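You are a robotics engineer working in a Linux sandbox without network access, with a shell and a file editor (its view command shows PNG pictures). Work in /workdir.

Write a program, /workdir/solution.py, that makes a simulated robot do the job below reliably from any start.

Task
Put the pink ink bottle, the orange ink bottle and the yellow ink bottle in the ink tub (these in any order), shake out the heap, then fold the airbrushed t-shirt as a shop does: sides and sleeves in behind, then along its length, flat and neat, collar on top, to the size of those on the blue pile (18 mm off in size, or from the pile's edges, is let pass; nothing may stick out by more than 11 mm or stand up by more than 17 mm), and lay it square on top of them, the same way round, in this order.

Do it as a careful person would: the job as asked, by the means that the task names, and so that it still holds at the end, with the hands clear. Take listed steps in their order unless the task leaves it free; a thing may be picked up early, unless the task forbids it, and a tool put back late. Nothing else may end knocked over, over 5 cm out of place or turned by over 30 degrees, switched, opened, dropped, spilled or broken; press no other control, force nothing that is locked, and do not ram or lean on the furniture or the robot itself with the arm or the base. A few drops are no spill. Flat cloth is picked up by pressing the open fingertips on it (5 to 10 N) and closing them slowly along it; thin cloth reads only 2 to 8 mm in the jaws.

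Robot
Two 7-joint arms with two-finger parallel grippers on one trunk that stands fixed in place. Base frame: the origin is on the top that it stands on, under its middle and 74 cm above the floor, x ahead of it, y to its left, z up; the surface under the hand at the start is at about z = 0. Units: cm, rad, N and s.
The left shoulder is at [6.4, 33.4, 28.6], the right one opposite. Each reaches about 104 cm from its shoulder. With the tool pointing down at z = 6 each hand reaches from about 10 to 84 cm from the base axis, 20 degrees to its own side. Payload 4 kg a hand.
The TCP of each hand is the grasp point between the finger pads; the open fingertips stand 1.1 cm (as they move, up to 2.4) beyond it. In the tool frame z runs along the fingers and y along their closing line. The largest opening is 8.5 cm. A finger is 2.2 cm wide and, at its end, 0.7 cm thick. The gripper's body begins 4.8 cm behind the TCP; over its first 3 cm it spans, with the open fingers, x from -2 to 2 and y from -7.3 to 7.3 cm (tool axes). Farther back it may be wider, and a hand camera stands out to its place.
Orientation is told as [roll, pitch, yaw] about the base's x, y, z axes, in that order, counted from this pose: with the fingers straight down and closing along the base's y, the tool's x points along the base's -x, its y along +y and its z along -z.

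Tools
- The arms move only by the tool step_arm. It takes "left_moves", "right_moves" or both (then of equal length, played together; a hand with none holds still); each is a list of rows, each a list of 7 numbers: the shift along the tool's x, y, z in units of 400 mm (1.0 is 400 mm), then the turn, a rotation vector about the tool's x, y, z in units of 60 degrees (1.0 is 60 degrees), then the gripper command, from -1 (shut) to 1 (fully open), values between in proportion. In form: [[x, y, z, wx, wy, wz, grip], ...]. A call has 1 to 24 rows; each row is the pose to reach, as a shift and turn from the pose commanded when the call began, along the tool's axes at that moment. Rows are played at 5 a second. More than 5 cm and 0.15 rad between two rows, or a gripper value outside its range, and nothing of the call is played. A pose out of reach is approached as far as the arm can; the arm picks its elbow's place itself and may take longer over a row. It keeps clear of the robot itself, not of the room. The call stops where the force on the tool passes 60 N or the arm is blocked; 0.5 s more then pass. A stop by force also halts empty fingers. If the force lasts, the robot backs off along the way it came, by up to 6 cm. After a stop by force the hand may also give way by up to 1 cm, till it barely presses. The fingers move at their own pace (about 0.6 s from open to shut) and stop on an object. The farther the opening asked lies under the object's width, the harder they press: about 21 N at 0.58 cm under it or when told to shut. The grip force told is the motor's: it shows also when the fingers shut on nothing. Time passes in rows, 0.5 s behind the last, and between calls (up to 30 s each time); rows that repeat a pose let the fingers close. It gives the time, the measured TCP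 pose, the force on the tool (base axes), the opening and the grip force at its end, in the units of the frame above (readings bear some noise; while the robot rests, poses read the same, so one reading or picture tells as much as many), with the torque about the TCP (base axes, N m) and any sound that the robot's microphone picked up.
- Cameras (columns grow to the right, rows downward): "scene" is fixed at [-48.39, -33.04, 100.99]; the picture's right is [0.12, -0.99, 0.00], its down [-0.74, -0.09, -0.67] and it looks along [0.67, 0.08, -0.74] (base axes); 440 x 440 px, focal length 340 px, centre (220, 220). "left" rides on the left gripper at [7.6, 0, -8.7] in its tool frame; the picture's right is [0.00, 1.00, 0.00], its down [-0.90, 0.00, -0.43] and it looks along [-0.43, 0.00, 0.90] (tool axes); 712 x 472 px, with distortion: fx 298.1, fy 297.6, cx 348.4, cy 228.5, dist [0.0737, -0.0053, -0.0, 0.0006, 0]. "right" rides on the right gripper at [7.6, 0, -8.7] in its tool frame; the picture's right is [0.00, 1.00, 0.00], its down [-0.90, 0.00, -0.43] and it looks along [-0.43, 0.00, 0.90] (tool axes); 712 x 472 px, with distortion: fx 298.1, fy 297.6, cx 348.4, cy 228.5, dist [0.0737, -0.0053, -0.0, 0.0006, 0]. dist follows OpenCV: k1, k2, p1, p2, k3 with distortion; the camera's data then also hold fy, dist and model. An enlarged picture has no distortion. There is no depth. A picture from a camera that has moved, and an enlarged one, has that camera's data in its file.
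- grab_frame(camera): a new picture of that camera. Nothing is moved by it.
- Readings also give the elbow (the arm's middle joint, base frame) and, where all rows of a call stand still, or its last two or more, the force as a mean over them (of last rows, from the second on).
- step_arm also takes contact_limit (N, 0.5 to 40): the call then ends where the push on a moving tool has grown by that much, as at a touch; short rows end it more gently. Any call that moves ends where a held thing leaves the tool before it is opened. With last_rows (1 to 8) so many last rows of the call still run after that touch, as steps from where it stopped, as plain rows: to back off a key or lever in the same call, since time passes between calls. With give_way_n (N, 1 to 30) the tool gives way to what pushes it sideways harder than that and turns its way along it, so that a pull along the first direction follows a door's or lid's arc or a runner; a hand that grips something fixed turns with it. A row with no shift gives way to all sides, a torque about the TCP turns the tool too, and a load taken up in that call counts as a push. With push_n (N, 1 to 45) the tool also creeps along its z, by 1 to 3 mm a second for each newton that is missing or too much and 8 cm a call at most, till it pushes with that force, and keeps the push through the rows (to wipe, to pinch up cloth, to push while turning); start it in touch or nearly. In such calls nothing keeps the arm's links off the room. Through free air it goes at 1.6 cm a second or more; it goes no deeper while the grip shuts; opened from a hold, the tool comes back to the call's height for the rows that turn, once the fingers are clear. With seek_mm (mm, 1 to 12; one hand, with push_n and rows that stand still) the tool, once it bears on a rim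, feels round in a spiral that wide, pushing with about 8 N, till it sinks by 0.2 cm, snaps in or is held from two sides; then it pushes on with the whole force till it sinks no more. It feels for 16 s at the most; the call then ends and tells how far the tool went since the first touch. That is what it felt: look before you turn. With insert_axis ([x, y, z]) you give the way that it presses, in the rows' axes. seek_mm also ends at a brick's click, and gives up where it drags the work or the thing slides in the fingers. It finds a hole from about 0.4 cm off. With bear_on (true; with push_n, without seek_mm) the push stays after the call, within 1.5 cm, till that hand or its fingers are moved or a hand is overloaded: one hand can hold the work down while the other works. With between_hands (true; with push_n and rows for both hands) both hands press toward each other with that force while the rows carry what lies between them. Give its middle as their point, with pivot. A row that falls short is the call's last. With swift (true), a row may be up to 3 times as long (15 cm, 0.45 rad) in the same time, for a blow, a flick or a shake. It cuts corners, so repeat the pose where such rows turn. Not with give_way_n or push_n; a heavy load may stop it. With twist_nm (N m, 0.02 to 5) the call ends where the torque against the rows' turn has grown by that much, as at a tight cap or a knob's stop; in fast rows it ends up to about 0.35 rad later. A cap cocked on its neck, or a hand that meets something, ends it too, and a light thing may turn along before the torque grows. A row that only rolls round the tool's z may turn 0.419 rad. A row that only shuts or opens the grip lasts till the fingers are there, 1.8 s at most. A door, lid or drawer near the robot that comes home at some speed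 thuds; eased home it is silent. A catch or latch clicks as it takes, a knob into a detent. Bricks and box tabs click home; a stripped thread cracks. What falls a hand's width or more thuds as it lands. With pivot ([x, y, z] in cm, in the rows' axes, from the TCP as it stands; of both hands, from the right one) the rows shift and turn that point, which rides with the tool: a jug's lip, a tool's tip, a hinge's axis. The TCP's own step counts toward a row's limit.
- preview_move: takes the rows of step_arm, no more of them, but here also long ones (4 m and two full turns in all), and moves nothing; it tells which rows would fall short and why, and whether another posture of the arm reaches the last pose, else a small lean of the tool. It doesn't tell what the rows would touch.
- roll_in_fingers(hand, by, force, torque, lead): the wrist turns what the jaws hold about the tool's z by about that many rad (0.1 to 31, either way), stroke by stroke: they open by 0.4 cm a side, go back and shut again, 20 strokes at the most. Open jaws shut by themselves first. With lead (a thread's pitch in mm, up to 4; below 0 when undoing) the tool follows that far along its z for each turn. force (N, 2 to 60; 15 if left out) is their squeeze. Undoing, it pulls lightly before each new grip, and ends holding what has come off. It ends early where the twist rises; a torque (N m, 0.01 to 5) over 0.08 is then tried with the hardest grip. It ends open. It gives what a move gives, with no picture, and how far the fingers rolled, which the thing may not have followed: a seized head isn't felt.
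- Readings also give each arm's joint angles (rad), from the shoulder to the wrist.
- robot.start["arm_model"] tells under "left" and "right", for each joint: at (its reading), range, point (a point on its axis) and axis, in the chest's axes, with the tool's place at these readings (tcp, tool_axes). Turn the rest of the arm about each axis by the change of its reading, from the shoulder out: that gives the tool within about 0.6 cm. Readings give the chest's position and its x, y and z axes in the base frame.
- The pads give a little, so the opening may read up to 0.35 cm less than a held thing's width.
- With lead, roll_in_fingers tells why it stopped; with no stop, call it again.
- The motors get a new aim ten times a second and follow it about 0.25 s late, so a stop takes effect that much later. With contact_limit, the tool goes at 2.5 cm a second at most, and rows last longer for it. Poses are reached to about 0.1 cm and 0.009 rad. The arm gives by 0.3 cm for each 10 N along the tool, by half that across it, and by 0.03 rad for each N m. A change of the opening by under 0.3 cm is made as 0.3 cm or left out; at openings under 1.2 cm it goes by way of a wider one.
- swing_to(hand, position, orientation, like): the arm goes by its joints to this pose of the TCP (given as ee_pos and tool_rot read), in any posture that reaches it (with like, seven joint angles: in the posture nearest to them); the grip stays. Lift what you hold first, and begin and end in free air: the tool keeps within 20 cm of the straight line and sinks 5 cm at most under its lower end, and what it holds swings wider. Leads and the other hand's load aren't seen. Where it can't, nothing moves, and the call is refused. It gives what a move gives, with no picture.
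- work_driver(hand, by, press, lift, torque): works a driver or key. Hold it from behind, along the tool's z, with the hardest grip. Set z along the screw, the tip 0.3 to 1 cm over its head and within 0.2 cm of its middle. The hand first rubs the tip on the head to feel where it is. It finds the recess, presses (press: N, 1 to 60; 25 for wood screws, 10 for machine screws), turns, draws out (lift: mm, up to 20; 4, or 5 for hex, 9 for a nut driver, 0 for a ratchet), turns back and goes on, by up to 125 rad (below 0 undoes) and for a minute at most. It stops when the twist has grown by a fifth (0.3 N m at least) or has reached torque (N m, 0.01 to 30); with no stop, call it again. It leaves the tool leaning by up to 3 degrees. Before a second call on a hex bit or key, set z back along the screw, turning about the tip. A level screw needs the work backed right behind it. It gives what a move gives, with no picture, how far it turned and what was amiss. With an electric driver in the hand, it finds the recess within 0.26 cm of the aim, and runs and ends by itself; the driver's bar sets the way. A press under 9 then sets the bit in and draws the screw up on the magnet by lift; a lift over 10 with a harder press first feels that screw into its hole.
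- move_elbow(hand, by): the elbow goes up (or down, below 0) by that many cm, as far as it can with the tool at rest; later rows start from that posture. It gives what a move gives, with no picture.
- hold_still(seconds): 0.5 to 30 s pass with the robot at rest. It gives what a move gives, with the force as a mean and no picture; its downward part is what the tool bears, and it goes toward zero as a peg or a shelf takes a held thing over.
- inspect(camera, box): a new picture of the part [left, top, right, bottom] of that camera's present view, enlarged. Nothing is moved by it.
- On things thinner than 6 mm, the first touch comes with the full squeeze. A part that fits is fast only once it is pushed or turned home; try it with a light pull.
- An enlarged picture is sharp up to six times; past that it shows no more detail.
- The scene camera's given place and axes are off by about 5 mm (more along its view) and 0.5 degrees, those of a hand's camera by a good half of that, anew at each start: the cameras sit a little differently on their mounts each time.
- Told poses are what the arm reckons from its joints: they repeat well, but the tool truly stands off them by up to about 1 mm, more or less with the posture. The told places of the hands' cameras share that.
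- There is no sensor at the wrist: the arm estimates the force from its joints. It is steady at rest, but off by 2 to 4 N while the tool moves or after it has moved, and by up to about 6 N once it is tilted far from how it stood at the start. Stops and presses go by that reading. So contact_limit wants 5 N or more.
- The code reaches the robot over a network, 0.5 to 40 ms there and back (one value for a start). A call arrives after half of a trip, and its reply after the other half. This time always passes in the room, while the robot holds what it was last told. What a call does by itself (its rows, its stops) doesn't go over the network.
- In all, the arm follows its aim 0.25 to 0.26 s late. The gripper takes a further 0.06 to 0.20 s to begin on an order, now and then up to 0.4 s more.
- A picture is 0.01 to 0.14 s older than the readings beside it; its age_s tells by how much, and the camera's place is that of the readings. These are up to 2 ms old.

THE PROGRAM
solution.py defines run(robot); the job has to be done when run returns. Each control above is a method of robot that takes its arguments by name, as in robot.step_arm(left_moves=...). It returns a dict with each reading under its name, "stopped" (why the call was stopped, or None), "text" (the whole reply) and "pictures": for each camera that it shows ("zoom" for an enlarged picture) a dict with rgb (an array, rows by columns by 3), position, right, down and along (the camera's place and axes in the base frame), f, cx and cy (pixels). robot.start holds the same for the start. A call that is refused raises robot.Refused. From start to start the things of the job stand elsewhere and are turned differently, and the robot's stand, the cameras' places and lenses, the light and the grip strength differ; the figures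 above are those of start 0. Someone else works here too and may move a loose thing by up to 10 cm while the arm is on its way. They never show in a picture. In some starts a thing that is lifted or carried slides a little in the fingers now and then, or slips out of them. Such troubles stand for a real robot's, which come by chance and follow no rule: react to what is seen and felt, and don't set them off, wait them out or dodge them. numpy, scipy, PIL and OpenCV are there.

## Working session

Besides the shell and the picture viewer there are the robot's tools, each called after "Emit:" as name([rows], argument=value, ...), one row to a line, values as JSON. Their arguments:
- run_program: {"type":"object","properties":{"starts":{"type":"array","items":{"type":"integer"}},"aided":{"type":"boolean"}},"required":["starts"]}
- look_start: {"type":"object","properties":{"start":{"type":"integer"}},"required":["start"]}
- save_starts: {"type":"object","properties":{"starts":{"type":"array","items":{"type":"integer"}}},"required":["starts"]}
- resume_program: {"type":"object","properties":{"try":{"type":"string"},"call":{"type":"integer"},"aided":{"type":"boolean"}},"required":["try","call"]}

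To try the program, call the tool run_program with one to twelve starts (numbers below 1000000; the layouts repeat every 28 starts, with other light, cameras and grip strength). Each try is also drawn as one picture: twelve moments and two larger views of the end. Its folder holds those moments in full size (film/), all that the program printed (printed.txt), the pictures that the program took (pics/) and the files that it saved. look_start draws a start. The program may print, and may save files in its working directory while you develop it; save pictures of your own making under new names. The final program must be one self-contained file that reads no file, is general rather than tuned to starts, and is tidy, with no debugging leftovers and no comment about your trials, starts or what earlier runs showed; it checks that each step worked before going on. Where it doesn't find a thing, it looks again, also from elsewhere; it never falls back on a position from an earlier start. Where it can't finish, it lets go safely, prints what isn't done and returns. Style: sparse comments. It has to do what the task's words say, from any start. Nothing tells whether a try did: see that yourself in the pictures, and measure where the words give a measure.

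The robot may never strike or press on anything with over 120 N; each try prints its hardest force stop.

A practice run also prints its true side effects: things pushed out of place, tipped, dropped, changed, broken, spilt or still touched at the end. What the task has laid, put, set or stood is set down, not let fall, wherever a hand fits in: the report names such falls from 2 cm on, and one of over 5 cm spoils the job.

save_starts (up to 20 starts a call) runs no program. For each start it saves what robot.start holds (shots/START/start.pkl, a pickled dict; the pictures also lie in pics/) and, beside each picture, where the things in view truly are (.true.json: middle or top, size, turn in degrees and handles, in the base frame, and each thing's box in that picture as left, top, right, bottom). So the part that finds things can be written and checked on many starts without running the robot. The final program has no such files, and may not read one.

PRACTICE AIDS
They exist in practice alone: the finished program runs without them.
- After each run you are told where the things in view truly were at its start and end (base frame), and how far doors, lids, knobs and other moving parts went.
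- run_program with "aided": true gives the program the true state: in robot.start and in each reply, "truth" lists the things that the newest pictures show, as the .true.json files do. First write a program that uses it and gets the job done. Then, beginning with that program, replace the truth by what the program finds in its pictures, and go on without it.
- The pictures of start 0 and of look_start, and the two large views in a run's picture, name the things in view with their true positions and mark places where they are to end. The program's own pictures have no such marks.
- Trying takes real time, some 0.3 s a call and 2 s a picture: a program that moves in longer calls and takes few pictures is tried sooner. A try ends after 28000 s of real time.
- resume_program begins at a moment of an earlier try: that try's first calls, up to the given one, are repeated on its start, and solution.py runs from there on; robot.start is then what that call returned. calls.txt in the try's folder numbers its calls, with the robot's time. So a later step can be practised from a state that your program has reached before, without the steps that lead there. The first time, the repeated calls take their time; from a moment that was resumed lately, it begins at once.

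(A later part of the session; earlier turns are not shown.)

```bash
cd /workdir; cat src/p7*
```

```text
# ---------------------------------------------------------------- handling cloth

V = dict()


def along_jaws(s, vector):
    """The part of a level vector that lies along the closing line of the fingers."""
    closing = perp(heading(s[3]))
    return closing * (closing @ vector)


def closed_to(s, gap, toward):
    """The state at another opening, with the lower fingertip at its old height and the one on the side 'toward' in place."""
    axes = tool_axes(s)
    shift = (tip_length(s[6]) - tip_length(gap)) * axes[:, 2]
    shift += np.r_[along_jaws(s, toward), -abs(axes[2, 1])] * (s[6] - gap) / 2
    return changed(s, shift, opening=gap)


def best_of(plan, choices):
    """The best of the plans (score first) that can be made, or None."""
    options = []
    for choice in choices:
        try:
            options.append(plan(*choice))
        except Failed as trouble:
            note('unplanned', plan.__name__, choice if len(str(choice)) < 60 else '', trouble)
    return max(options, key=lambda option: option[0], default=None)


class Handler:
    """Looks at the shirt, pinches it, lays it and slides it."""

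    def __init__(self, rig):
        self.rig, self.room = rig, rig.room
        self.heap = self.room.things.pop('heap')
        self.reach = Reach(self.room)
        self.shirt, self.match, self.extra_press = None, None, 0.

    def look(self, near, z=.5):
        self.shirt = see_shirt(self.rig, np.asarray(near), z)
        self.match = self.shirt.match()

    def approach(self, starts):
        """Brings the hands over these states."""
        rig = self.rig
        hovers = {hand: changed(s, (0, 0, 9)) for hand, s in starts.items()}
        for i, hand in enumerate([*starts, *starts]):
            if np.abs(rig.aim[hand] - hovers[hand]).max() > .6:
                rig.travel(hand, hovers[hand], gap=-.4 if i else 1.)
                rig.settle(hand)
        if max(np.abs(rig.aim[hand] - hovers[hand]).max() for hand in starts) > 1:
            raise Failed('the arms are in each other\'s way')

    def check_unmoved(self, hand):
        """Makes sure that the hand's camera shows the shirt as it was last seen."""
        grid = Grid([self.rig.aim[hand][:2]], 8, .4)
        view = self.rig.view(hand)
        view.hiders = np.vstack([view.hiders, [[*changed(self.rig.aim[hand], (0, 0, z))[:3], 3.5] for z in (0, 3)]])
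        mosaic = Mosaic(grid, [view], self.shirt.z + .3, [thing for thing in self.room.things.values() if thing.height < 12])
        depth = self.shirt.depth(grid.xy)
        clear = mosaic.seen & (np.abs(depth) > 1 + self.shirt.z) & (self.room.bench.distance(grid.xy) < -1)
        if grid.area(clear & np.where(depth > 0, mosaic(View.bench) > .5, mosaic(View.shirt_blue) > .7)) > 10:
            raise Missed('the shirt has been moved')

    def pinch(self, starts, toward=(0., 0.), feel=False, press=0.):
        """Presses the fingertips on the cloth and closes them along it; the finger on the side 'toward' stays put."""
        rig, press = self.rig, .25 + self.extra_press + press
        self.check_unmoved(next(iter(starts)))
        opening = next(iter(starts.values()))[6]
        if rig.play(rig.script(*starts).to({hand: changed(s, (0, 0, 1.2)) for hand, s in starts.items()}, 3.5)):
            raise Failed('something is in the way of the fingers')
        if feel:
            rig.play(rig.script(*starts).wait(4), push_n=7)
            starts = {hand: changed(s, z=max(s[2], rig.aim[hand][2] - .15)) for hand, s in starts.items()}
        script = rig.script(*starts).to({hand: changed(s, (0, 0, -press)) for hand, s in starts.items()}, .5).wait(1)
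        for gap in [*np.linspace(opening, 1.5, max(int(opening - .5), 2))[1:], 0.]:
            script.to({hand: changed(closed_to(s, gap, toward), (0, 0, -press)) for hand, s in starts.items()})
        rig.play(script.wait(2))
        rig.play(rig.script(*starts).by((0, 0, 1.25 + press)))
        if min(rig.width(hand) for hand in starts) < .12:
            self.extra_press = min(self.extra_press + .15, .45)
            self.release(starts, -np.asarray(toward), 3.)
            raise Missed('the pinch missed')
        self.extra_press = 0.

    def release(self, hands, onward, stroke):
        """Opens the hands; with a direction, the rear finger stays put and then strokes the held edge over."""
        script, onward = self.rig.script(*hands), np.asarray(onward)
        for _ in range(2):
            script.to({hand: closed_to(s, s[6] + V.get('open_by', 2.2), -onward) for hand, s in script.last.items()})
        keys = {hand: [s, changed(s, (*stroke * onward, .2)), changed(s, (*stroke * onward, 4.2)),
                       changed(s, (*stroke * onward, 8.7), opening=OPEN)] for hand, s in script.last.items()}
        keys = with_leans(self.room, keys, (0,), {hand: s[4:6] for hand, s in script.last.items()})
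        script.wait(1).to({hand: k[1] for hand, k in keys.items()}, 1.)
        self.rig.play(script.to({hand: k[2:] for hand, k in keys.items()}))

    def stretch(self, lay, span):
        """Draws the hands apart till the cloth between them is taut, to that span at the most."""
        rig = self.rig
        now = {hand: rig.aim[hand] for hand in lay.starts}
        least = norm(np.subtract(*now.values())[:2])
        for width in np.arange(span, least + 1, -2.):
            wide = spread_to(now, width)
            if min(rig.margin(subdivide(keys)).min() for keys in
                   ({hand: [now[hand], wide[hand]] for hand in now}, lay.descent_keys(self.room, wide))) > -.3:
                if rig.play(rig.script(*now).to(wide, .5), contact_limit=5):
                    taut = {hand: rig.aim[hand] for hand in now}
                    rig.play(rig.script(*now).to(spread_to(taut, norm(np.subtract(*taut.values())[:2]) - 1.)))
                return

    def shake(self, hands):
        script = self.rig.script(*hands)
        for _ in range(2):
            script.by((0, 0, -9), step=14).wait(1).by((0, 0, 9), step=14).wait(1)
        if self.rig.margin(script, alone=len(hands) == 1).min() > -.3:
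            self.rig.play(script, swift=True)

    def clear_way(self, hand, rows, drop):
        """Takes the idle arm out of the way of a hand's rows and of the cloth that hangs from it."""
        cloth = np.concatenate([changed(rows[::3], (0, 0, -share * drop))[:, :3] for share in (.3, .6, .9)])
        self.rig.make_room(OTHER[hand], rows, cloth)
        if self.rig.margin({hand: rows}).min() < -.5:
            raise Failed('the arms are in each other\'s way')

    def take(self, lay, **how):
        self.approach(lay.starts)
        if len(lay.starts) == 1:
            self.clear_way(*next(iter(lay.rows.items())), lay.drop)
        self.pinch(lay.starts, **how)

    def lay_down(self, lay, shake=False, span=None):
        rig, hands = self.rig, list(lay.starts)
        rig.glide(rig.script(*hands).to({hand: keys[1:] for hand, keys in lay.carry.items()}))
        if span:
            self.stretch(lay, span)
        if shake:
            self.shake(hands)
        note('hang', self)
        keys = lay.descent_keys(self.room, {hand: rig.aim[hand] for hand in hands})
        rig.glide(rig.script(*hands).to({hand: k[1:-1] for hand, k in keys.items()}))
        self.release(hands, heading(lay.frame[2]) * (lay.stroke > 0), lay.stroke)

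    def slide(self, keys, push, check=None):
        """Presses the open fingertips on a thing and takes it along."""
        rig, starts = self.rig, {hand: k[0] for hand, k in keys.items()}
        self.approach(starts)
        if len(keys) == 1:
            self.clear_way(*next(iter(keys.items())), 0.)
        if check:
            check(next(iter(keys)))
        rig.play(rig.script(*keys).to({hand: changed(s, (0, 0, 1.8)) for hand, s in starts.items()}).to(starts, .6))
        rig.play(rig.script(*keys).wait(8), push_n=push)
        keys = {hand: changed(k, z=rig.aim[hand][2] - .03 * push) for hand, k in keys.items()}
        stopped = rig.play(rig.script(*keys).to(keys, V.get('slide_step', 1.6), .1))
        rig.play(rig.script(*keys).by((0, 0, 9), opening=OPEN))
        if stopped:
            raise Failed(stopped)


# ---------------------------------------------------------------- shaking the shirt out

LONGEST_CHORD = 55.
LINE = np.array([[x, side * y, give] for x, y, give in ((2, 3, 0), (-12, 7, 0), (-25, 10, 1), (-38, 11, 1), (-50, 9, 1), (-56, 3, 2))
                 for side in (-1, 0, 1)], float)
EDGES = [('side', ('hem', 1), ('shoulder', 1)), ('side', ('shoulder', -1), ('hem', -1)),
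         ('sleeve', ('hem', 1), ('sleeve', 1)), ('sleeve', ('sleeve', -1), ('hem', -1)),
         ('hem', ('hem', -1), ('hem', 1)), ('collar', ('shoulder', 1), ('shoulder', -1))]
EDGE_WORTH = {'side': 8., 'sleeve': 0., 'hem': -1., 'collar': 3.}


def lay_frame(a, b):
    """The frame, in the pattern's, of a lay that holds these two points of it."""
    return np.array([*(a + b) / 2, angle(a - b) - np.pi / 2])


def footprint_of(frame, give):
    """The part of the pattern that trails behind such a frame; the sleeves may lie less freely by the give."""
    points = np.vstack([PATTERN.outline[::6], HALF_SHIRT, HALF_SHIRT * [1, -1], product([10, 25, 40], [-8, 0, 8])])
    local = to_local(frame, points)
    return np.column_stack([np.minimum(local[:, 0], 1.), local[:, 1], np.where(np.abs(points[:, 1]) > 18, give, 0.)])


def fold_line(side):
    return np.array([[2., 10.8 * side], [43.6, 10.8 * side]])


class Shaker(Handler):
    """Opens the heap: hangs it from a corner, then from two far corners, then by the ends of an edge."""

    def look_behind(self, lay, footprint):
        self.look(to_world(lay.frame, np.vstack([footprint[:, :2], footprint[:, :2] * [1, -1]]) * 1.05 + [2, 0]))

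    def corner_at(self, point, within):
        """The corner of the outline that stands for a corner of the pattern."""
        place = to_world(self.match.frame, point)
        tip = min(self.shirt.tips(), key=lambda tip: norm(tip[0] - place) + 15 * tip[2], default=None)
        if tip is None or norm(tip[0] - place) > within:
            raise Failed('that corner does not show')
        return tip

    def corner_holds(self, tips):
        points = [point + 2 * inward for point, inward, _ in tips]
        if min(self.room.free(point) for point in points) < .5:
            return []
        return grips(self.room, points, [angle(inward) + np.pi / 2 for _, inward, _ in tips], .8, 4.)

    def plan_line(self, holds, drop=58.):
        def later(frames, _):
            return self.reach.of_pair(frames, [[0, 0], [8 - drop, 0]])

        return plan_lay(self.rig, self.reach, holds, drop, LINE * [drop / 58, 1, 1], later)

    def line_lay(self, tips):
        """Hangs the shirt from one of these corners, shakes it and draws it out in a line."""
        for tip in tips:
            try:
                lay = self.plan_line(self.corner_holds([tip]), 58. if self.shirt.area > 400 else 52.)
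            except Failed:
                continue
            self.take(lay, feel=self.shirt.area < 620)
            self.lay_down(lay, shake=True)
            self.look_behind(lay, LINE)
            return [lay.frame[:2]]
        raise Failed('no corner of the shirt can be taken')

    def plan_chord(self, *tips):
        slack = norm(tips[0][0] - tips[1][0]) - 3
        span = min(slack + 6, LONGEST_CHORD)
        drop, half = 38. if span > 48 else 46., span / 2 + 2
        half_print = ((1, half, 0), (1, half / 2, 0), (-.3 * drop, .8 * half, 1), (-.6 * drop, 17, 1), (-.9 * drop, 9, 3))
        footprint = np.array([[x, side * y, give] for x, y, give in half_print for side in (-1, 0, 1)])

        def later(frames, _):
            return np.mean([self.reach.of_pair(frames, [[0, side * half], [-32, -side * 6]]) for side in (-1, 1)], 0)

        lay = plan_lay(self.rig, self.reach, self.corner_holds(tips), drop, footprint, later, span, (1, -1))
        return lay.score, 'chord', lay, footprint, min(slack + 16, LONGEST_CHORD)

    def landmark(self, name, side):
        """Where the outline shows a hem corner, a sleeve's tip or a shoulder, and the pattern's point that is held there."""
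        match = self.match
        if name != 'shoulder':
            corner, inset = (HEM_CORNER, [1.4, -1.4]) if name == 'hem' else (SLEEVE_TIP, [-.2, -2.])
            return self.corner_at(corner * [1, side], 12.), (corner + inset) * [1, side]
        inward = heading(match.frame[2] - side * 2.85)
        edge = self.shirt.edge(to_world(match.frame, SHOULDER_SEAM * [1, side]) + 4 * inward, -inward, 7.)
        if edge is None or match.near([46, 11 * side], 5) < .5:
            raise Failed('that shoulder does not show')
        return (edge, inward, .5), (SHOULDER_SEAM + [-2., -.6]) * [1, side]

    def plan_edge(self, history, kind, *ends):
        """A lay by the two ends of one of the shirt's edges, that ends with the print up."""
        tips, held = zip(*(self.landmark(*end) for end in ends))
        fit = [self.match.near(point, 7) for point in held]
        if kind == 'hem' and min(fit) < .45:
            raise Failed('the hem does not show')
        frame, span = lay_frame(*held), norm(held[0] - held[1])
        footprint = footprint_of(frame, 4.)

        def later(frames, mirror):
            return np.max([self.reach.of_pair(frames, to_local(frame, fold_line(-side)) * [1, mirror], mirror * (np.pi / 2 - frame[2]))
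                           for side in {side for _, side in ends}], 0)

        lay = plan_lay(self.rig, self.reach, self.corner_holds(tips), -footprint[:, 0].min(), footprint, later, span,
                       (1 if self.match.print_seen > 2 else -1,))
        return lay.score + 5 * sum(fit) + EDGE_WORTH[kind] - 8 * history[-3:].count(kind), kind, lay, footprint, span + .5

    def plan_spread(self, held, history):
        """The two-handed lay that opens the shirt further, or None; held is where the hands last let go."""
        tips = self.shirt.tips()
        if not history or 'line' not in history[-6:] and len(history) >= 6 or not tips:
            return None
        if self.match.score > 56:
            plan = best_of(self.plan_edge, [(history, *edge) for edge in EDGES])
            if plan:
                return plan
        near, pairs = [min(tips, key=lambda tip: norm(tip[0] - end) + 15 * tip[2]) for end in held], []
        if len(held) == 2 and self.shirt.area > 650 and history[-3:] != ['chord'] * 3:
            across = perp(unit(held[0] - held[1]))
            apex = max(tips, key=lambda tip: abs((tip[0] - held[0]) @ across) - 20 * tip[2])
            if abs((apex[0] - held[0]) @ across) > 16:
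                pairs = [(tip, apex) for tip in near if norm(tip[0] - apex[0]) > 24]
        if len(held) == 1:
            far = max(tips, key=lambda tip: norm(tip[0] - held[0]) - 25 * tip[2])
            pairs = [(near[0], far)] if norm(far[0] - near[0][0]) > 43 else []
        return best_of(self.plan_chord, pairs[-1:]) or best_of(self.plan_chord, pairs[:-1])

    def open_further(self, held, history):
        """Does one lay; returns where the hands let go."""
        plan = self.plan_spread(held, history)
        if plan is None:
            tips = self.shirt.tips()
            if len(held) == 1:
                tips.sort(key=lambda tip: 25 * tip[2] - norm(tip[0] - held[0]))
            else:
                tips.sort(key=lambda tip: tip[2] + .2 * np.random.random())
            kind, held = 'line', self.line_lay(tips)
        else:
            _, kind, lay, footprint, span = plan
            note('lay', kind, lay.score, lay.frame, lay.way[0], span, lay.starts)
            self.take(lay)
            self.lay_down(lay, shake=True, span=span)
            held = [self.rig.aim[hand][:2].copy() for hand in lay.starts]
            self.look_behind(lay, footprint)
        history.append(kind)
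        note('did', kind)
        return held

    def free_hands(self):
        """After a mishap: lays down what is still held and opens the hands; returns where the shirt may be."""
        rig = self.rig
        holding = [hand for hand in HANDS if rig.aim[hand][6] < 1 and rig.width(hand) > .12]
        near = [self.shirt.outline[::6]] + [rig.aim[hand][:2] + 15 * heading(np.arange(6)) for hand in HANDS if rig.aim[hand][6] < 1]
        for hand in HANDS:
            if hand not in holding and (rig.aim[hand][6] < OPEN or rig.aim[hand][2] < 10):
                rig.let_go(hand)
        if len(holding) == 2 and rig.aim['left'][2] > 12:
            rig.let_go(holding.pop(), rig.aim['right'][2])
        if len(holding) == 1 and rig.aim[holding[0]][2] > 12:
            try:
                lay = self.plan_line([(0., {holding[0]: rig.aim[holding[0]]})])
                self.clear_way(holding[0], lay.rows[holding[0]], lay.drop)
                self.lay_down(lay)
                near, holding = [to_world(lay.frame, LINE[:, :2])], []
            except Failed:
                pass
        for hand in holding:
            rig.let_go(hand)
        return np.vstack(near)
```

```bash
cd /workdir; cat src/p8*
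```

```text
# ---------------------------------------------------------------- folding

LENGTH = HALF_SHIRT[:, 0].max()
STROKE = 3.


class Folder(Shaker):
    """Folds the open shirt face down into a packet, and turns that over onto the pile."""

    def __init__(self, rig):
        super().__init__(rig)
        self.pile_hand = max(HANDS, key=lambda hand: self.reach.of(hand, self.room.things['pile'].corners()).min())
        self.home = self.see_pile()
        self.width = self.home.size[1] + V.get('width', -.9)
        self.work, self.hand_order = self.plan_work_place()
        self.strip_places = self.rate_strip_places()

    # ---- the sides

    def plan_crease(self, holds, mirror):
        """A lay by the two ends of a fold line, to where the other side can be folded in."""
        frame = lay_frame(*fold_line(1))
        footprint = footprint_of(frame, 0.)

        def later(frames, side):
            shirts = shifted(frames, to_local(frame, [-1.5 * np.cos(frame[2]), -1.5]) * [1, side], -side * frame[2])
            ease = self.reach.of_pair(shirts, np.array([[1.8, -16], [35.7, -25]]) * [1, side], np.pi / 2,
                                      np.array([[1.8, -4], [35.7, 6]]) * [1, side])
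            return np.minimum(ease, self.strip_outlook(shifted(shirts, [LENGTH / 2, 0])).max(1) + 2)

        span = norm(np.subtract(*holds[0][1].values())[:2]) if holds else 0.
        return plan_lay(self.rig, self.reach, holds, 38., footprint, later, span, (mirror,), 1.5), footprint

    def plan_first_fold(self, side):
        match = self.match
        if not (match.score > 88 and match.print_seen > 12 and self.shirt.area > .8 * PATTERN.area and match.flat_side(side)):
            raise Failed('the shirt is not open yet')
        along, line = heading(match.frame[2]), to_world(match.frame, fold_line(side))
        points = [self.edge(line[0] + 5 * along, -along) + 2 * along, self.edge(line[1] - 5 * along, along) - 2.4 * along]
        lay, footprint = self.plan_crease(grips(self.room, points, [match.frame[2] + np.pi / 2] * 2, .2, 4.), -side)
        return lay.score + 8 * match.near(SLEEVE_TIP * [1, side], 9), lay, footprint

    def shake_out(self, history):
        """Opens the shirt till it can be folded; returns the plan for the first fold."""
        held = []
        for _ in range(24):
            plan = history and best_of(self.plan_first_fold, [[1], [-1]])
            if plan:
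                return plan[1:]
            note('tick')
            try:
                held = self.open_further(held, history)
            except Failed as trouble:
                print('Looking at the shirt again:', trouble)
                self.look(self.free_hands())
                held = held if isinstance(trouble, Missed) else []
                history += [] if isinstance(trouble, Missed) else ['mishap']
        raise GiveUp('the shirt could not be shaken out')

    def edge(self, start, direction):
        point = self.shirt.edge(start, direction, 20)
        if point is None:
            raise Failed('the shirt is out of shape')
        return point

    def edge_line(self, frame, side, length):
        """The straight line y = a x + b, in the frame, along the shirt's long edge on that side."""
        edge = [self.shirt.edge(to_world(frame, [x, 0.]), side * perp(heading(frame[2])), 20) for x in np.arange(3, length - 5, 1.)]
        edge = [point for point in edge if point is not None]
        if len(edge) < 8:
            raise Failed('the shirt is out of shape')
        return np.polyfit(*to_local(frame, edge).T, 1)

    def edge_holds(self, edges, inward, opening, slack=.25, thick=0., hands=HANDS):
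        """Holds with one finger on the bench beside each of these edge points, and the other on the cloth."""
        points = [edge + (opening / 2 - .7) * inward for edge in edges]
        return grips(self.room, points, [angle(inward)] * 2, slack, opening, hands, thick)

    def first_fold(self, lay, footprint):
        """Hangs the shirt from one fold line and lays it face down, that side and sleeve on its back."""
        note('fold1', lay.score, lay.frame, lay.way[0], lay.starts)
        self.take(lay)
        self.lay_down(lay, shake=V.get('shake1', True))
        self.look_behind(lay, footprint)

    def creased_side(self):
        """The side that has been folded in, the line along its crease, and whether the rest lies flat."""
        match = self.match
        if match.score < 68 or match.print_seen > 12:
            raise Failed('the first fold went wrong')
        side = min((1, -1), key=lambda side: match.near([16, 17.4 * side], 8))
        slope, offset = self.edge_line(match.frame, side, LENGTH)
        off = side * (offset + slope * np.array([2., 44.])) - self.width / 2
        note('crease', side, off, match.flat_side(-side), match.near([48, 0], 7), match.near([0, 0], 9), match.stray)
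        if np.abs(off).max() > 2.6:
            raise Failed('the first fold is crooked')
        flat = match.flat_side(-side) and match.near([48, 0], 7) > .55 and match.near([0, 0], 9) > .6 and match.stray < 10
        return side, np.array([*to_world(match.frame, [0, offset]), match.frame[2] + np.arctan(slope)]), flat

    def lay_again(self, side, crease):
        """Hangs the shirt from the ends of its crease and lays it anew."""
        outward = side * perp(heading(crease[2]))
        edges = [self.edge(to_world(crease, [x, -5 * side]), outward) for x in (2.2, 43.)]
        lay, footprint = self.plan_crease(self.edge_holds(edges, -outward, 4., thick=.2), side)
        note('again', lay.score, lay.frame, lay.way[0], lay.starts)
        self.take(lay, toward=-outward)
        self.lay_down(lay, shake=True)
        self.look_behind(lay, footprint)

    def plan_turn_over(self, holds, crease, inward, peak, rests):
        """The score, holds and keys that carry an edge over a crease (a point on it, and the way across it)."""
        options, turns = [], np.linspace(0, np.pi, 7)[1:]
        for score, starts in holds:
            keys = {}
            for (hand, s), rest in zip(starts.items(), rests):
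                shut = changed(closed_to(s, 0., inward), (0, 0, 1.3))
                radius = (crease - tips_of(shut)) @ inward
                keys[hand] = k = np.repeat(shut[None], len(turns) + 2, 0)
                k[1:, :2] += np.r_[radius * (1 - np.cos(turns)), 2 * radius + STROKE + 2][:, None] * inward
                k[1:, 2] = tip_length(0.) + rest + np.r_[peak * max(radius, 4.) * np.sin(turns), .3]
            keys = with_leans(self.room, keys, (0,))
            margin = self.rig.margin(subdivide(keys)).min()
            if margin > -.3:
                options.append((score + 2 * min(margin - 2, 0), starts, keys, inward))
        return max(options, key=lambda option: option[0], default=None)

    def turn_over(self, score, starts, keys, inward):
        note('turn over', score, starts, {hand: k[-2] for hand, k in keys.items()})
        self.approach(starts)
        self.pinch(starts, inward)
        self.rig.glide(self.rig.script(*starts).to({hand: k[1:-1] for hand, k in keys.items()}, 2.7))
        self.release(starts, inward, STROKE)

    def plan_side_fold(self, side, crease):
        along, inward = heading(crease[2]), side * perp(heading(crease[2]))
        hem = self.edge(to_world(self.match.frame, [6, -side * 13]), -along)
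        tip = self.corner_at(SLEEVE_TIP * [1, -side], 8.)[0]
        edges = [self.edge(point, -inward) for point in (hem + 1.8 * along, tip - 1.3 * along + 5 * inward)]
        return self.plan_turn_over(self.edge_holds(edges, inward, 3.6), crease[:2] - (self.width + .3) * inward, inward, .7, (1.1, 2.3))

    def fold_sides(self, lay, footprint):
        """Folds both sides and sleeves in behind; returns the strip."""
        self.first_fold(lay, footprint)
        for tries in range(4, -1, -1):
            side, crease, flat = self.creased_side()
            plan = self.plan_side_fold(side, crease) if flat else None
            note('tick')
            try:
                if plan and (plan[0] > -2 or tries < 3):
                    self.turn_over(*plan)
                    return self.see_folded(shifted(crease, [LENGTH / 2, -side * self.width / 2]), LENGTH)
                if tries:
                    self.lay_again(side, crease)
            except Missed as trouble:
                print('Looking at the shirt again:', trouble)
                self.look(self.free_hands())
        raise Failed('the sides could not be folded in')

    def see_folded(self, frame, length):
        """Finds the strip or the packet that lies about there, as a block that points to its collar."""
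        packet = length < .7 * LENGTH
        self.look(to_world(frame, product(np.array([-1, 0, 1]) * (length / 2 + 4), [-14, 14])), 1.5 if packet else .8)
        box = block_round(self.shirt.outline, 0.)
        frame = np.array([*box.xy, frame[2] + wrap(4 * (box.frame[2] - frame[2])) / 4])
        frame = shifted(frame, [-length / 2, 0])
        sides = np.array([self.edge_line(frame, side, length) for side in (1, -1)])
        slope, offset = sides.mean(0)
        frame = shifted(frame, [0, offset], np.arctan(slope))
        local = to_local(frame, self.shirt.outline)
        inner = local[np.abs(local[:, 1]) < 8, 0]
        foot, collar = np.median(inner[inner < length / 2]), np.percentile(inner[inner > length / 2], 85)
        block = Block(shifted(frame, [(foot + collar) / 2, 0]), [collar - foot, (sides[0] - sides[1]) @ [length / 2, 1]], 3.)
        note('measured', self, block, block.frame, block.size, 'taper', (sides[0] - sides[1])[0] * length, 'out', block.distance(self.shirt.outline).max())
        error = block.size - (self.home.size if packet else [LENGTH, self.width])
        if np.abs(error).max() > 2.4 or block.distance(self.shirt.outline).max() > 1.6:
            raise Failed('the fold is not neat')
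        return block

    # ---- the length

    def rate_packet_places(self, frames):
        """How well a packet could be taken by its collar edge from there, to be laid on the pile."""
        ease = self.reach.of_pair(frames, [[10, 8], [10, -8]], 0., hands=self.hand_order[1:])
        turn = np.abs(wrap(frames[:, 2] + np.pi - self.work.frame[2]))
        rim = to_world(frames[:, None], self.home.rim())
        lane = Lump(np.vstack([self.room.things['pile'].corners(), self.work.corners()]), 0.)
        ease = np.min([ease, lane.distance(rim).min(1), 2 * self.reach.free(to_world(frames, [13.5, 0]))], 0)
        return np.minimum(ease, 5) - 5 * np.maximum(turn - 1.6, 0)

    def rate_strip_places(self):
        """The best frames for a strip that is to be folded along its length, and their scores."""
        frames, fit = places(self.reach, at_height(Block([0, 0, 0], [LENGTH, self.width], 0).rim(), 1.))
        ease = np.minimum(self.reach.of_pair(frames, [[-23, 8.5], [-23, -8.5]], 0., [[26, 8.5], [26, -8.5]]), fit + 2)
        frames, ease = frames[ease > -3], np.minimum(ease[ease > -3], 5)
        ease += np.clip(self.rate_packet_places(shifted(frames, [LENGTH / 4, 0])) - 2, -5, 0) * .3
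        best = np.concatenate([np.flatnonzero(sector)[np.argsort(-ease[sector])[:60]]
                               for sector in np.arange(8)[:, None] == np.round(frames[:, 2] / (np.pi / 4)) % 8])
        return frames[best], ease[best]

    def strip_outlook(self, frames):
        """For strips in these frames, the score of sliding each to each of the good places."""
        goals, ease = self.strip_places
        offset = to_local(frames[:, None], goals)
        return ease - norm(offset * [.06, .15]) - 5 * np.abs(wrap(goals[:, 2] - frames[:, 2:]))

    def plan_move(self, block, goal, spots):
        """Slides the folded shirt to a frame, if the way there is free."""
        frames = way_between(block.frame, goal)
        gaps = self.reach.free(to_world(frames[:, None], block.rim()), 1.).min(1)
        score, keys = plan_slide(self.room, frames, spots, 1.2)
        if gaps.min() < min(gaps[[0, -1]].min(), 0) - .5 or score < -20:
            raise Failed('the shirt cannot be slid there')
        return min(score - 3, 0), keys

    def plan_strip_move(self, strip, goal, score):
        ease, keys = self.plan_move(strip, goal, [[-14, 0], [14, 0]])
        return score + .5 * ease, keys, goal

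    def end_edges(self, block, end, y):
        """The two points of the block's hem (-1) or collar (1) end at that distance from its middle line, +y first."""
        return [self.edge(to_world(block.frame, [end * (block.size[0] / 2 - 8), side * y]), end * heading(block.frame[2]))
                for side in (1, -1)]

    def fold_length(self, strip):
        """Turns the hem over onto the shoulders; returns the packet."""
        moved = 0
        for _ in range(5):
            along, edges = heading(strip.frame[2]), self.end_edges(strip, -1, strip.size[1] / 2 - 2.3)
            crease = to_world(strip.frame, [-V.get('len_loop', .9), 0])
            plan = self.plan_turn_over(self.edge_holds(edges, along, 4., thick=.3), crease, along, .6, (1.6, 1.6))
            move, frame = None, strip.frame
            note('length plan', plan and plan[0])
            if moved < 2 and (not plan or plan[0] < V.get('len_need', 0.) - 4 * moved):
                outlook, goals = self.strip_outlook(frame[None])[0], self.strip_places[0]
                move = best_of(self.plan_strip_move, [(strip, goals[i], outlook[i]) for i in distinct(goals, outlook, 12)])
            note('tick')
            try:
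                if move and (not plan or move[0] > plan[0] - 2):
                    note('strip move', move[0], frame, move[2], {hand: k[0] for hand, k in move[1].items()})
                    self.slide(move[1], V.get('strip_push', 7.), self.check_unmoved)
                    moved, frame = moved + 1, move[2]
                elif plan:
                    self.turn_over(*plan)
                    return self.see_folded(shifted(frame, [LENGTH / 4, 0]), LENGTH / 2)
                else:
                    break
            except Missed as trouble:
                print('Looking at the shirt again:', trouble)
                self.free_hands()
            strip = self.see_folded(frame, LENGTH)
        raise Failed('the shirt could not be folded along its length')

    # ---- onto the pile

    def view_pile(self):
        pile = self.room.things['pile']
        hands = [self.pile_hand] if self.reach.of(OTHER[self.pile_hand], pile.xy) < 3 else HANDS
        return self.rig.look(at_height(to_world(pile.frame, 15 * product([-1, 0, 1], [-1, 0, 1])), pile.height), hands)

    def see_pile(self, height=PILE_HEIGHT):
        views = []
        for _ in range(3):
            old, views = self.room.things['pile'], [self.view_pile()]
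            pile, match = find_pile(views, old.xy, height)
            note('pile', self, pile, match, views)
            if match > .4:
                self.room.things['pile'] = pile
                if norm(pile.xy - old.xy) < 4:
                    pile.views = views
                    return pile
            else:
                self.rig.survey(views, .55)
                found = Room(self.room.bench, self.room.walls)
                find_things(found, views)
                self.room.things['pile'] = found.things.get('pile', old)
        raise GiveUp('the pile is not in sight')

    def stacking_lay(self, starts, pile, drop, turn):
        """The lay that stands a hanging packet's fold on the pile's far edge and draws it over, taut."""
        back, turns = V.get('top_back', 2.), np.array([.3, .6, .9, 1.2, 1.42])
        way = np.column_stack([(drop + back) * (np.sin(turns) - 1), 3.2 + (drop - .5) * np.cos(turns)])
        way = np.vstack([[-drop - back, drop + 5], [-drop - back, drop + 2.8], way, [0, V.get('top_z', 3.8)]]) + [0, pile.height - .2]
        frame = shifted(pile.frame, [drop - pile.size[0] / 2 + V.get('top_shift', 0.), 0])
        return Lay(starts, frame, turn, drop + 2.4, way, V.get('tilt', .3), V.get('top_stroke', 4.))

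    def rate_work_place(self, goal, score):
        pile, options = self.room.things['pile'], []
        if norm(goal.xy - pile.xy) > 0:
            score += .5 * min(self.plan_pile_slide(pile, goal.frame)[0] - 3, 0) + .5 * self.plan_pushes(goal, pile.frame)[0]
        lay = self.stacking_lay({}, goal, 19., 0.)
        self.room.things['pile'] = goal
        for hands in (HANDS, HANDS[::-1]):
            ready = {}
            for hand, side in zip(hands, (1, -1)):
                xy = to_world(lay.frame, [lay.way[0, 0], 8 * side])
                yaw = azimuth(hand, xy) + wrap(goal.frame[2] + side * np.pi / 2 - azimuth(hand, xy))
                ready[hand] = state(xy, lay.way[0, 1], yaw, opening=0.)[None]
            ready = {hand: k[0] for hand, k in with_leans(self.room, ready, ()).items()}
            options.append((score + lay.rate_descent(self.rig, lay.descent_keys(self.room, ready)), goal, hands))
        self.room.things['pile'] = pile
        return max(options, key=lambda option: option[0])

    def plan_work_place(self):
        """Where the pile has to stand for both hands to reach over it, and which of them goes to its +y and -y."""
        pile = self.room.things['pile']
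        frames = np.vstack([pile.frame, at_height(self.reach.spots, pile.frame[2])])
        distance = norm(frames[:, :2] - pile.xy)
        fit = self.room.free(to_world(frames[:, None], pile.rim()), ignore=('pile',)).min(1)
        score = np.where(distance > 0, np.minimum(fit - 4, 0) - 99 * (fit < 2) - .025 * distance - 1.5, 0.)
        ease = np.minimum(self.reach.of_pair(frames, [[-14, 8], [-14, -8]], None, [[12, 8], [12, -8]]), 5)
        plan = best_of(self.rate_work_place, [(pile.at(frames[i]), score[i]) for i in [0, *distinct(frames, score + ease, 14)]])
        if not plan or plan[0] < -40:
            raise GiveUp('there is no place where both hands reach over the pile')
        note('work place', plan[0], plan[1].frame, plan[2])
        return plan[1:]

    def plan_pile_slide(self, pile, goal):
        frames = way_between(pile.frame, [*goal[:2], pile.frame[2]])
        gaps = self.room.free(to_world(frames[:, None], pile.rim()), ignore=('pile',)).min(1)
        score, keys = plan_slide(self.room, frames, [[0, 0]], pile.height + .4, ('pile',))
        if gaps.min() < min(gaps[0], 1.5) or score < -20:
            raise Failed('the pile cannot be slid there')
        return score, keys

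    def plan_push(self, pile, shift):
        """The score and the keys of the hand that best pushes the pile that far by the foot of one of its sides."""
        way, frames = unit(shift), way_between(pile.frame, pile.frame + [*shift, 0])
        gaps = self.room.free(to_world(frames[:, None], pile.rim()), ignore=('pile',)).min(1)
        if gaps.min() < min(gaps[[0, -1]].min(), 1.) - .3 or gaps[-1] < -1.5:
            return -99., None
        face = pile.xy - way * (np.abs(to_local([0, 0, pile.frame[2]], way)) @ pile.size / 2 + 1)
        tips, options = np.linspace(face - 3.5 * way, face + shift, 6), []
        for hand, flip, tilt in itertools.product(HANDS, (0, np.pi), (.15, .3, .45, .6, .75)):
            yaw, tip = azimuth(hand, tips[3]) + wrap(angle(way) + flip - azimuth(hand, tips[3])), tip_length(OPEN)
            keys = state(tips - tip * np.sin(tilt) * way, .7 + tip * np.cos(tilt) + .9 * np.sin(tilt), yaw, tilt * way)
            margin = self.room.margin(hand, np.vstack([keys, changed(keys[[0, -1]], (0, 0, 9))]), ignore=('pile',)).min()
            options.append((min(margin - 3, 0) - 99 * (margin < 0) - 4 * abs(tilt - .45), {hand: keys}))
        return max(options, key=lambda option: option[0])

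    def plan_pushes(self, pile, goal):
        """The best way back by pushes along the goal's axes: its score, and the shift and keys of its first push."""
        parts = np.diag(-to_local(goal, pile.xy)) @ np.array([heading(goal[2]), perp(heading(goal[2]))])
        options = []
        for (one, two), share in itertools.product((parts, parts[::-1]), (1, .7, .4)):
            legs = [leg for leg in (share * one, two, (1 - share) * one) if norm(leg) > 1.4]
            plans = [self.plan_push(pile.at(pile.frame + [*sum(legs[:i], np.zeros(2)), 0]), leg) for i, leg in enumerate(legs)]
            if legs:
                options.append((min(score for score, _ in plans) - .5 * len(legs) + .01 * norm(legs[-1]), legs[0], plans[0][1]))
        best = max(options, key=lambda option: option[0])
        if best[0] < -40:
            raise Failed('the pile cannot be pushed back')
        return best

    def plan_onto_pile(self, packet, pile, seen=True):
        """A lay by both shoulders, all layers, that turns the packet over."""
        along, y, opening = heading(packet.frame[2]), packet.size[1] / 2 - V.get('top_y', 2.8), V.get('top_opening', 5.6)
        edges = self.end_edges(packet, 1, y) if seen else to_world(packet.frame, product([packet.size[0] / 2 - .5], [y, -y]))
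        drop = to_local(packet.frame, edges)[:, 0].mean() + packet.size[0] / 2 - opening + .7
        options, old = [], self.room.things['pile']
        self.room.things['pile'] = pile
        for score, starts in self.edge_holds(edges, -along, opening, .3, V.get('top_step', 1.8), self.hand_order[1:]):
            ends = {hand: to_world(pile.frame, [0, side * y]) for hand, side in zip(starts, (-1, 1))}
            lay = self.stacking_lay(starts, pile, drop, turn_between(starts, ends))
            options.append((score + lay.work_out(self.rig), lay))
        self.room.things['pile'] = old
        if not options or max(score for score, _ in options) < -40:
            raise Failed('the shirt cannot be brought to the pile')
        return max(options, key=lambda option: option[0])

    def plan_packet_move(self, packet, goal, cost):
        ease, keys = self.plan_move(packet, goal, [[0, 0]])
        return self.plan_onto_pile(packet.at(goal), self.work, False)[0] + .5 * ease - cost, keys, goal

    def stage(self, packet):
        """Slides the packet, if need be, to where both hands can take it and the pile can come by."""
        for _ in range(3):
            here = self.rate_packet_places(packet.frame[None])[0] > -1.5 and best_of(self.plan_onto_pile, [(packet, self.work)])
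            note('stage here', here and here[0])
            if here and here[0] > V.get('stage_need', 0.):
                break
            frames = self.reach.frames[norm(self.reach.frames[:, :2] - packet.xy) < 60]
            frames, fit = places(self.reach, at_height(packet.rim(), 0.), frames)
            cost = .04 * norm(frames[:, :2] - packet.xy) + .7 * np.abs(wrap(frames[:, 2] - packet.frame[2]))
            ease = self.rate_packet_places(frames)
            score = ease + np.minimum(fit - 2, 0) - cost - 99 * (ease < 0)
            move = best_of(self.plan_packet_move, [(packet, frames[i], cost[i]) for i in distinct(frames, score, 12)])
            if not move or here and move[0] < here[0] + 1:
                break
            note('packet move', move[0], packet.frame, move[2], move[1])
            frame = move[2]
            try:
                self.slide(move[1], 8., self.check_unmoved)
            except Missed:
                frame = packet.frame
            packet = self.see_folded(frame, LENGTH / 2)
        return packet

    def check_pile_unmoved(self, hand):
        pile = self.room.things['pile']
        view, rim = self.rig.view(hand), at_height(to_world(pile.frame, .6 * pile.rim()), pile.height)
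        if (view.sees(rim) & (view.sample(view.bench(), rim) > .5)).any():
            raise Missed('the pile has been moved')

    def bring_pile(self):
        """Draws the pile to the work place by its top."""
        pile, at_home = self.see_pile(), norm(self.room.things['pile'].xy - self.home.xy) < 12
        for _ in range(3):
            self.home = pile if at_home else self.home
            if norm(pile.xy - self.work.xy) < 2.5:
                break
            try:
                self.slide(self.plan_pile_slide(pile, self.work.frame)[1], 12., self.check_pile_unmoved)
                self.room.things['pile'], at_home = pile.at([*self.work.xy, pile.frame[2]]), False
            except Missed as trouble:
                print('Looking at the pile again:', trouble)
            pile = self.see_pile()
        return pile

    def return_pile(self, height):
        """Pushes the pile back to where it stood."""
        for _ in range(7):
            pile = self.see_pile(height)
            if np.abs(to_local(self.home.frame, pile.xy)).max() < 1.8:
                return
            _, shift, keys = self.plan_pushes(pile, self.home.frame)
            (hand, rows), = keys.items()
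            note('push', shift, hand, rows[0])
            self.approach({hand: rows[0]})
            self.clear_way(hand, rows, 0.)
            self.rig.play(self.rig.script(hand).to({hand: changed(rows[0], (0, 0, 2))}).to(keys, 1.6))
            self.room.things['pile'] = pile.at(pile.frame + [*shift, 0])
            self.rig.play(self.rig.script(hand).by(-2.5 * unit(shift)).by((0, 0, 10)))
        raise GiveUp('the pile is not back in its place')

    def stack(self, packet):
        """Turns the packet over onto the pile."""
        if norm(self.see_pile().xy - self.home.xy) > 2:
            self.work, self.hand_order = self.plan_work_place()
        packet = self.stage(packet)
        note('checkpoint staged', packet.frame)
        pile = self.bring_pile()
        for _ in range(3):
            score, lay = self.plan_onto_pile(packet, pile)
            note('onto', score, lay.frame, lay.turn, lay.drop, lay.starts)
            try:
                self.take(lay, toward=-heading(packet.frame[2]), press=V.get('top_press', .3))
                self.lay_down(lay)
                self.room.things['pile'] = Block(pile.frame, pile.size, pile.height + 3.5)
                return pile
            except Missed as trouble:
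                print('Looking at the shirt again:', trouble)
                self.free_hands()
                packet = self.see_folded(packet.frame, LENGTH / 2)
        raise Failed('the folded shirt could not be picked up')
```

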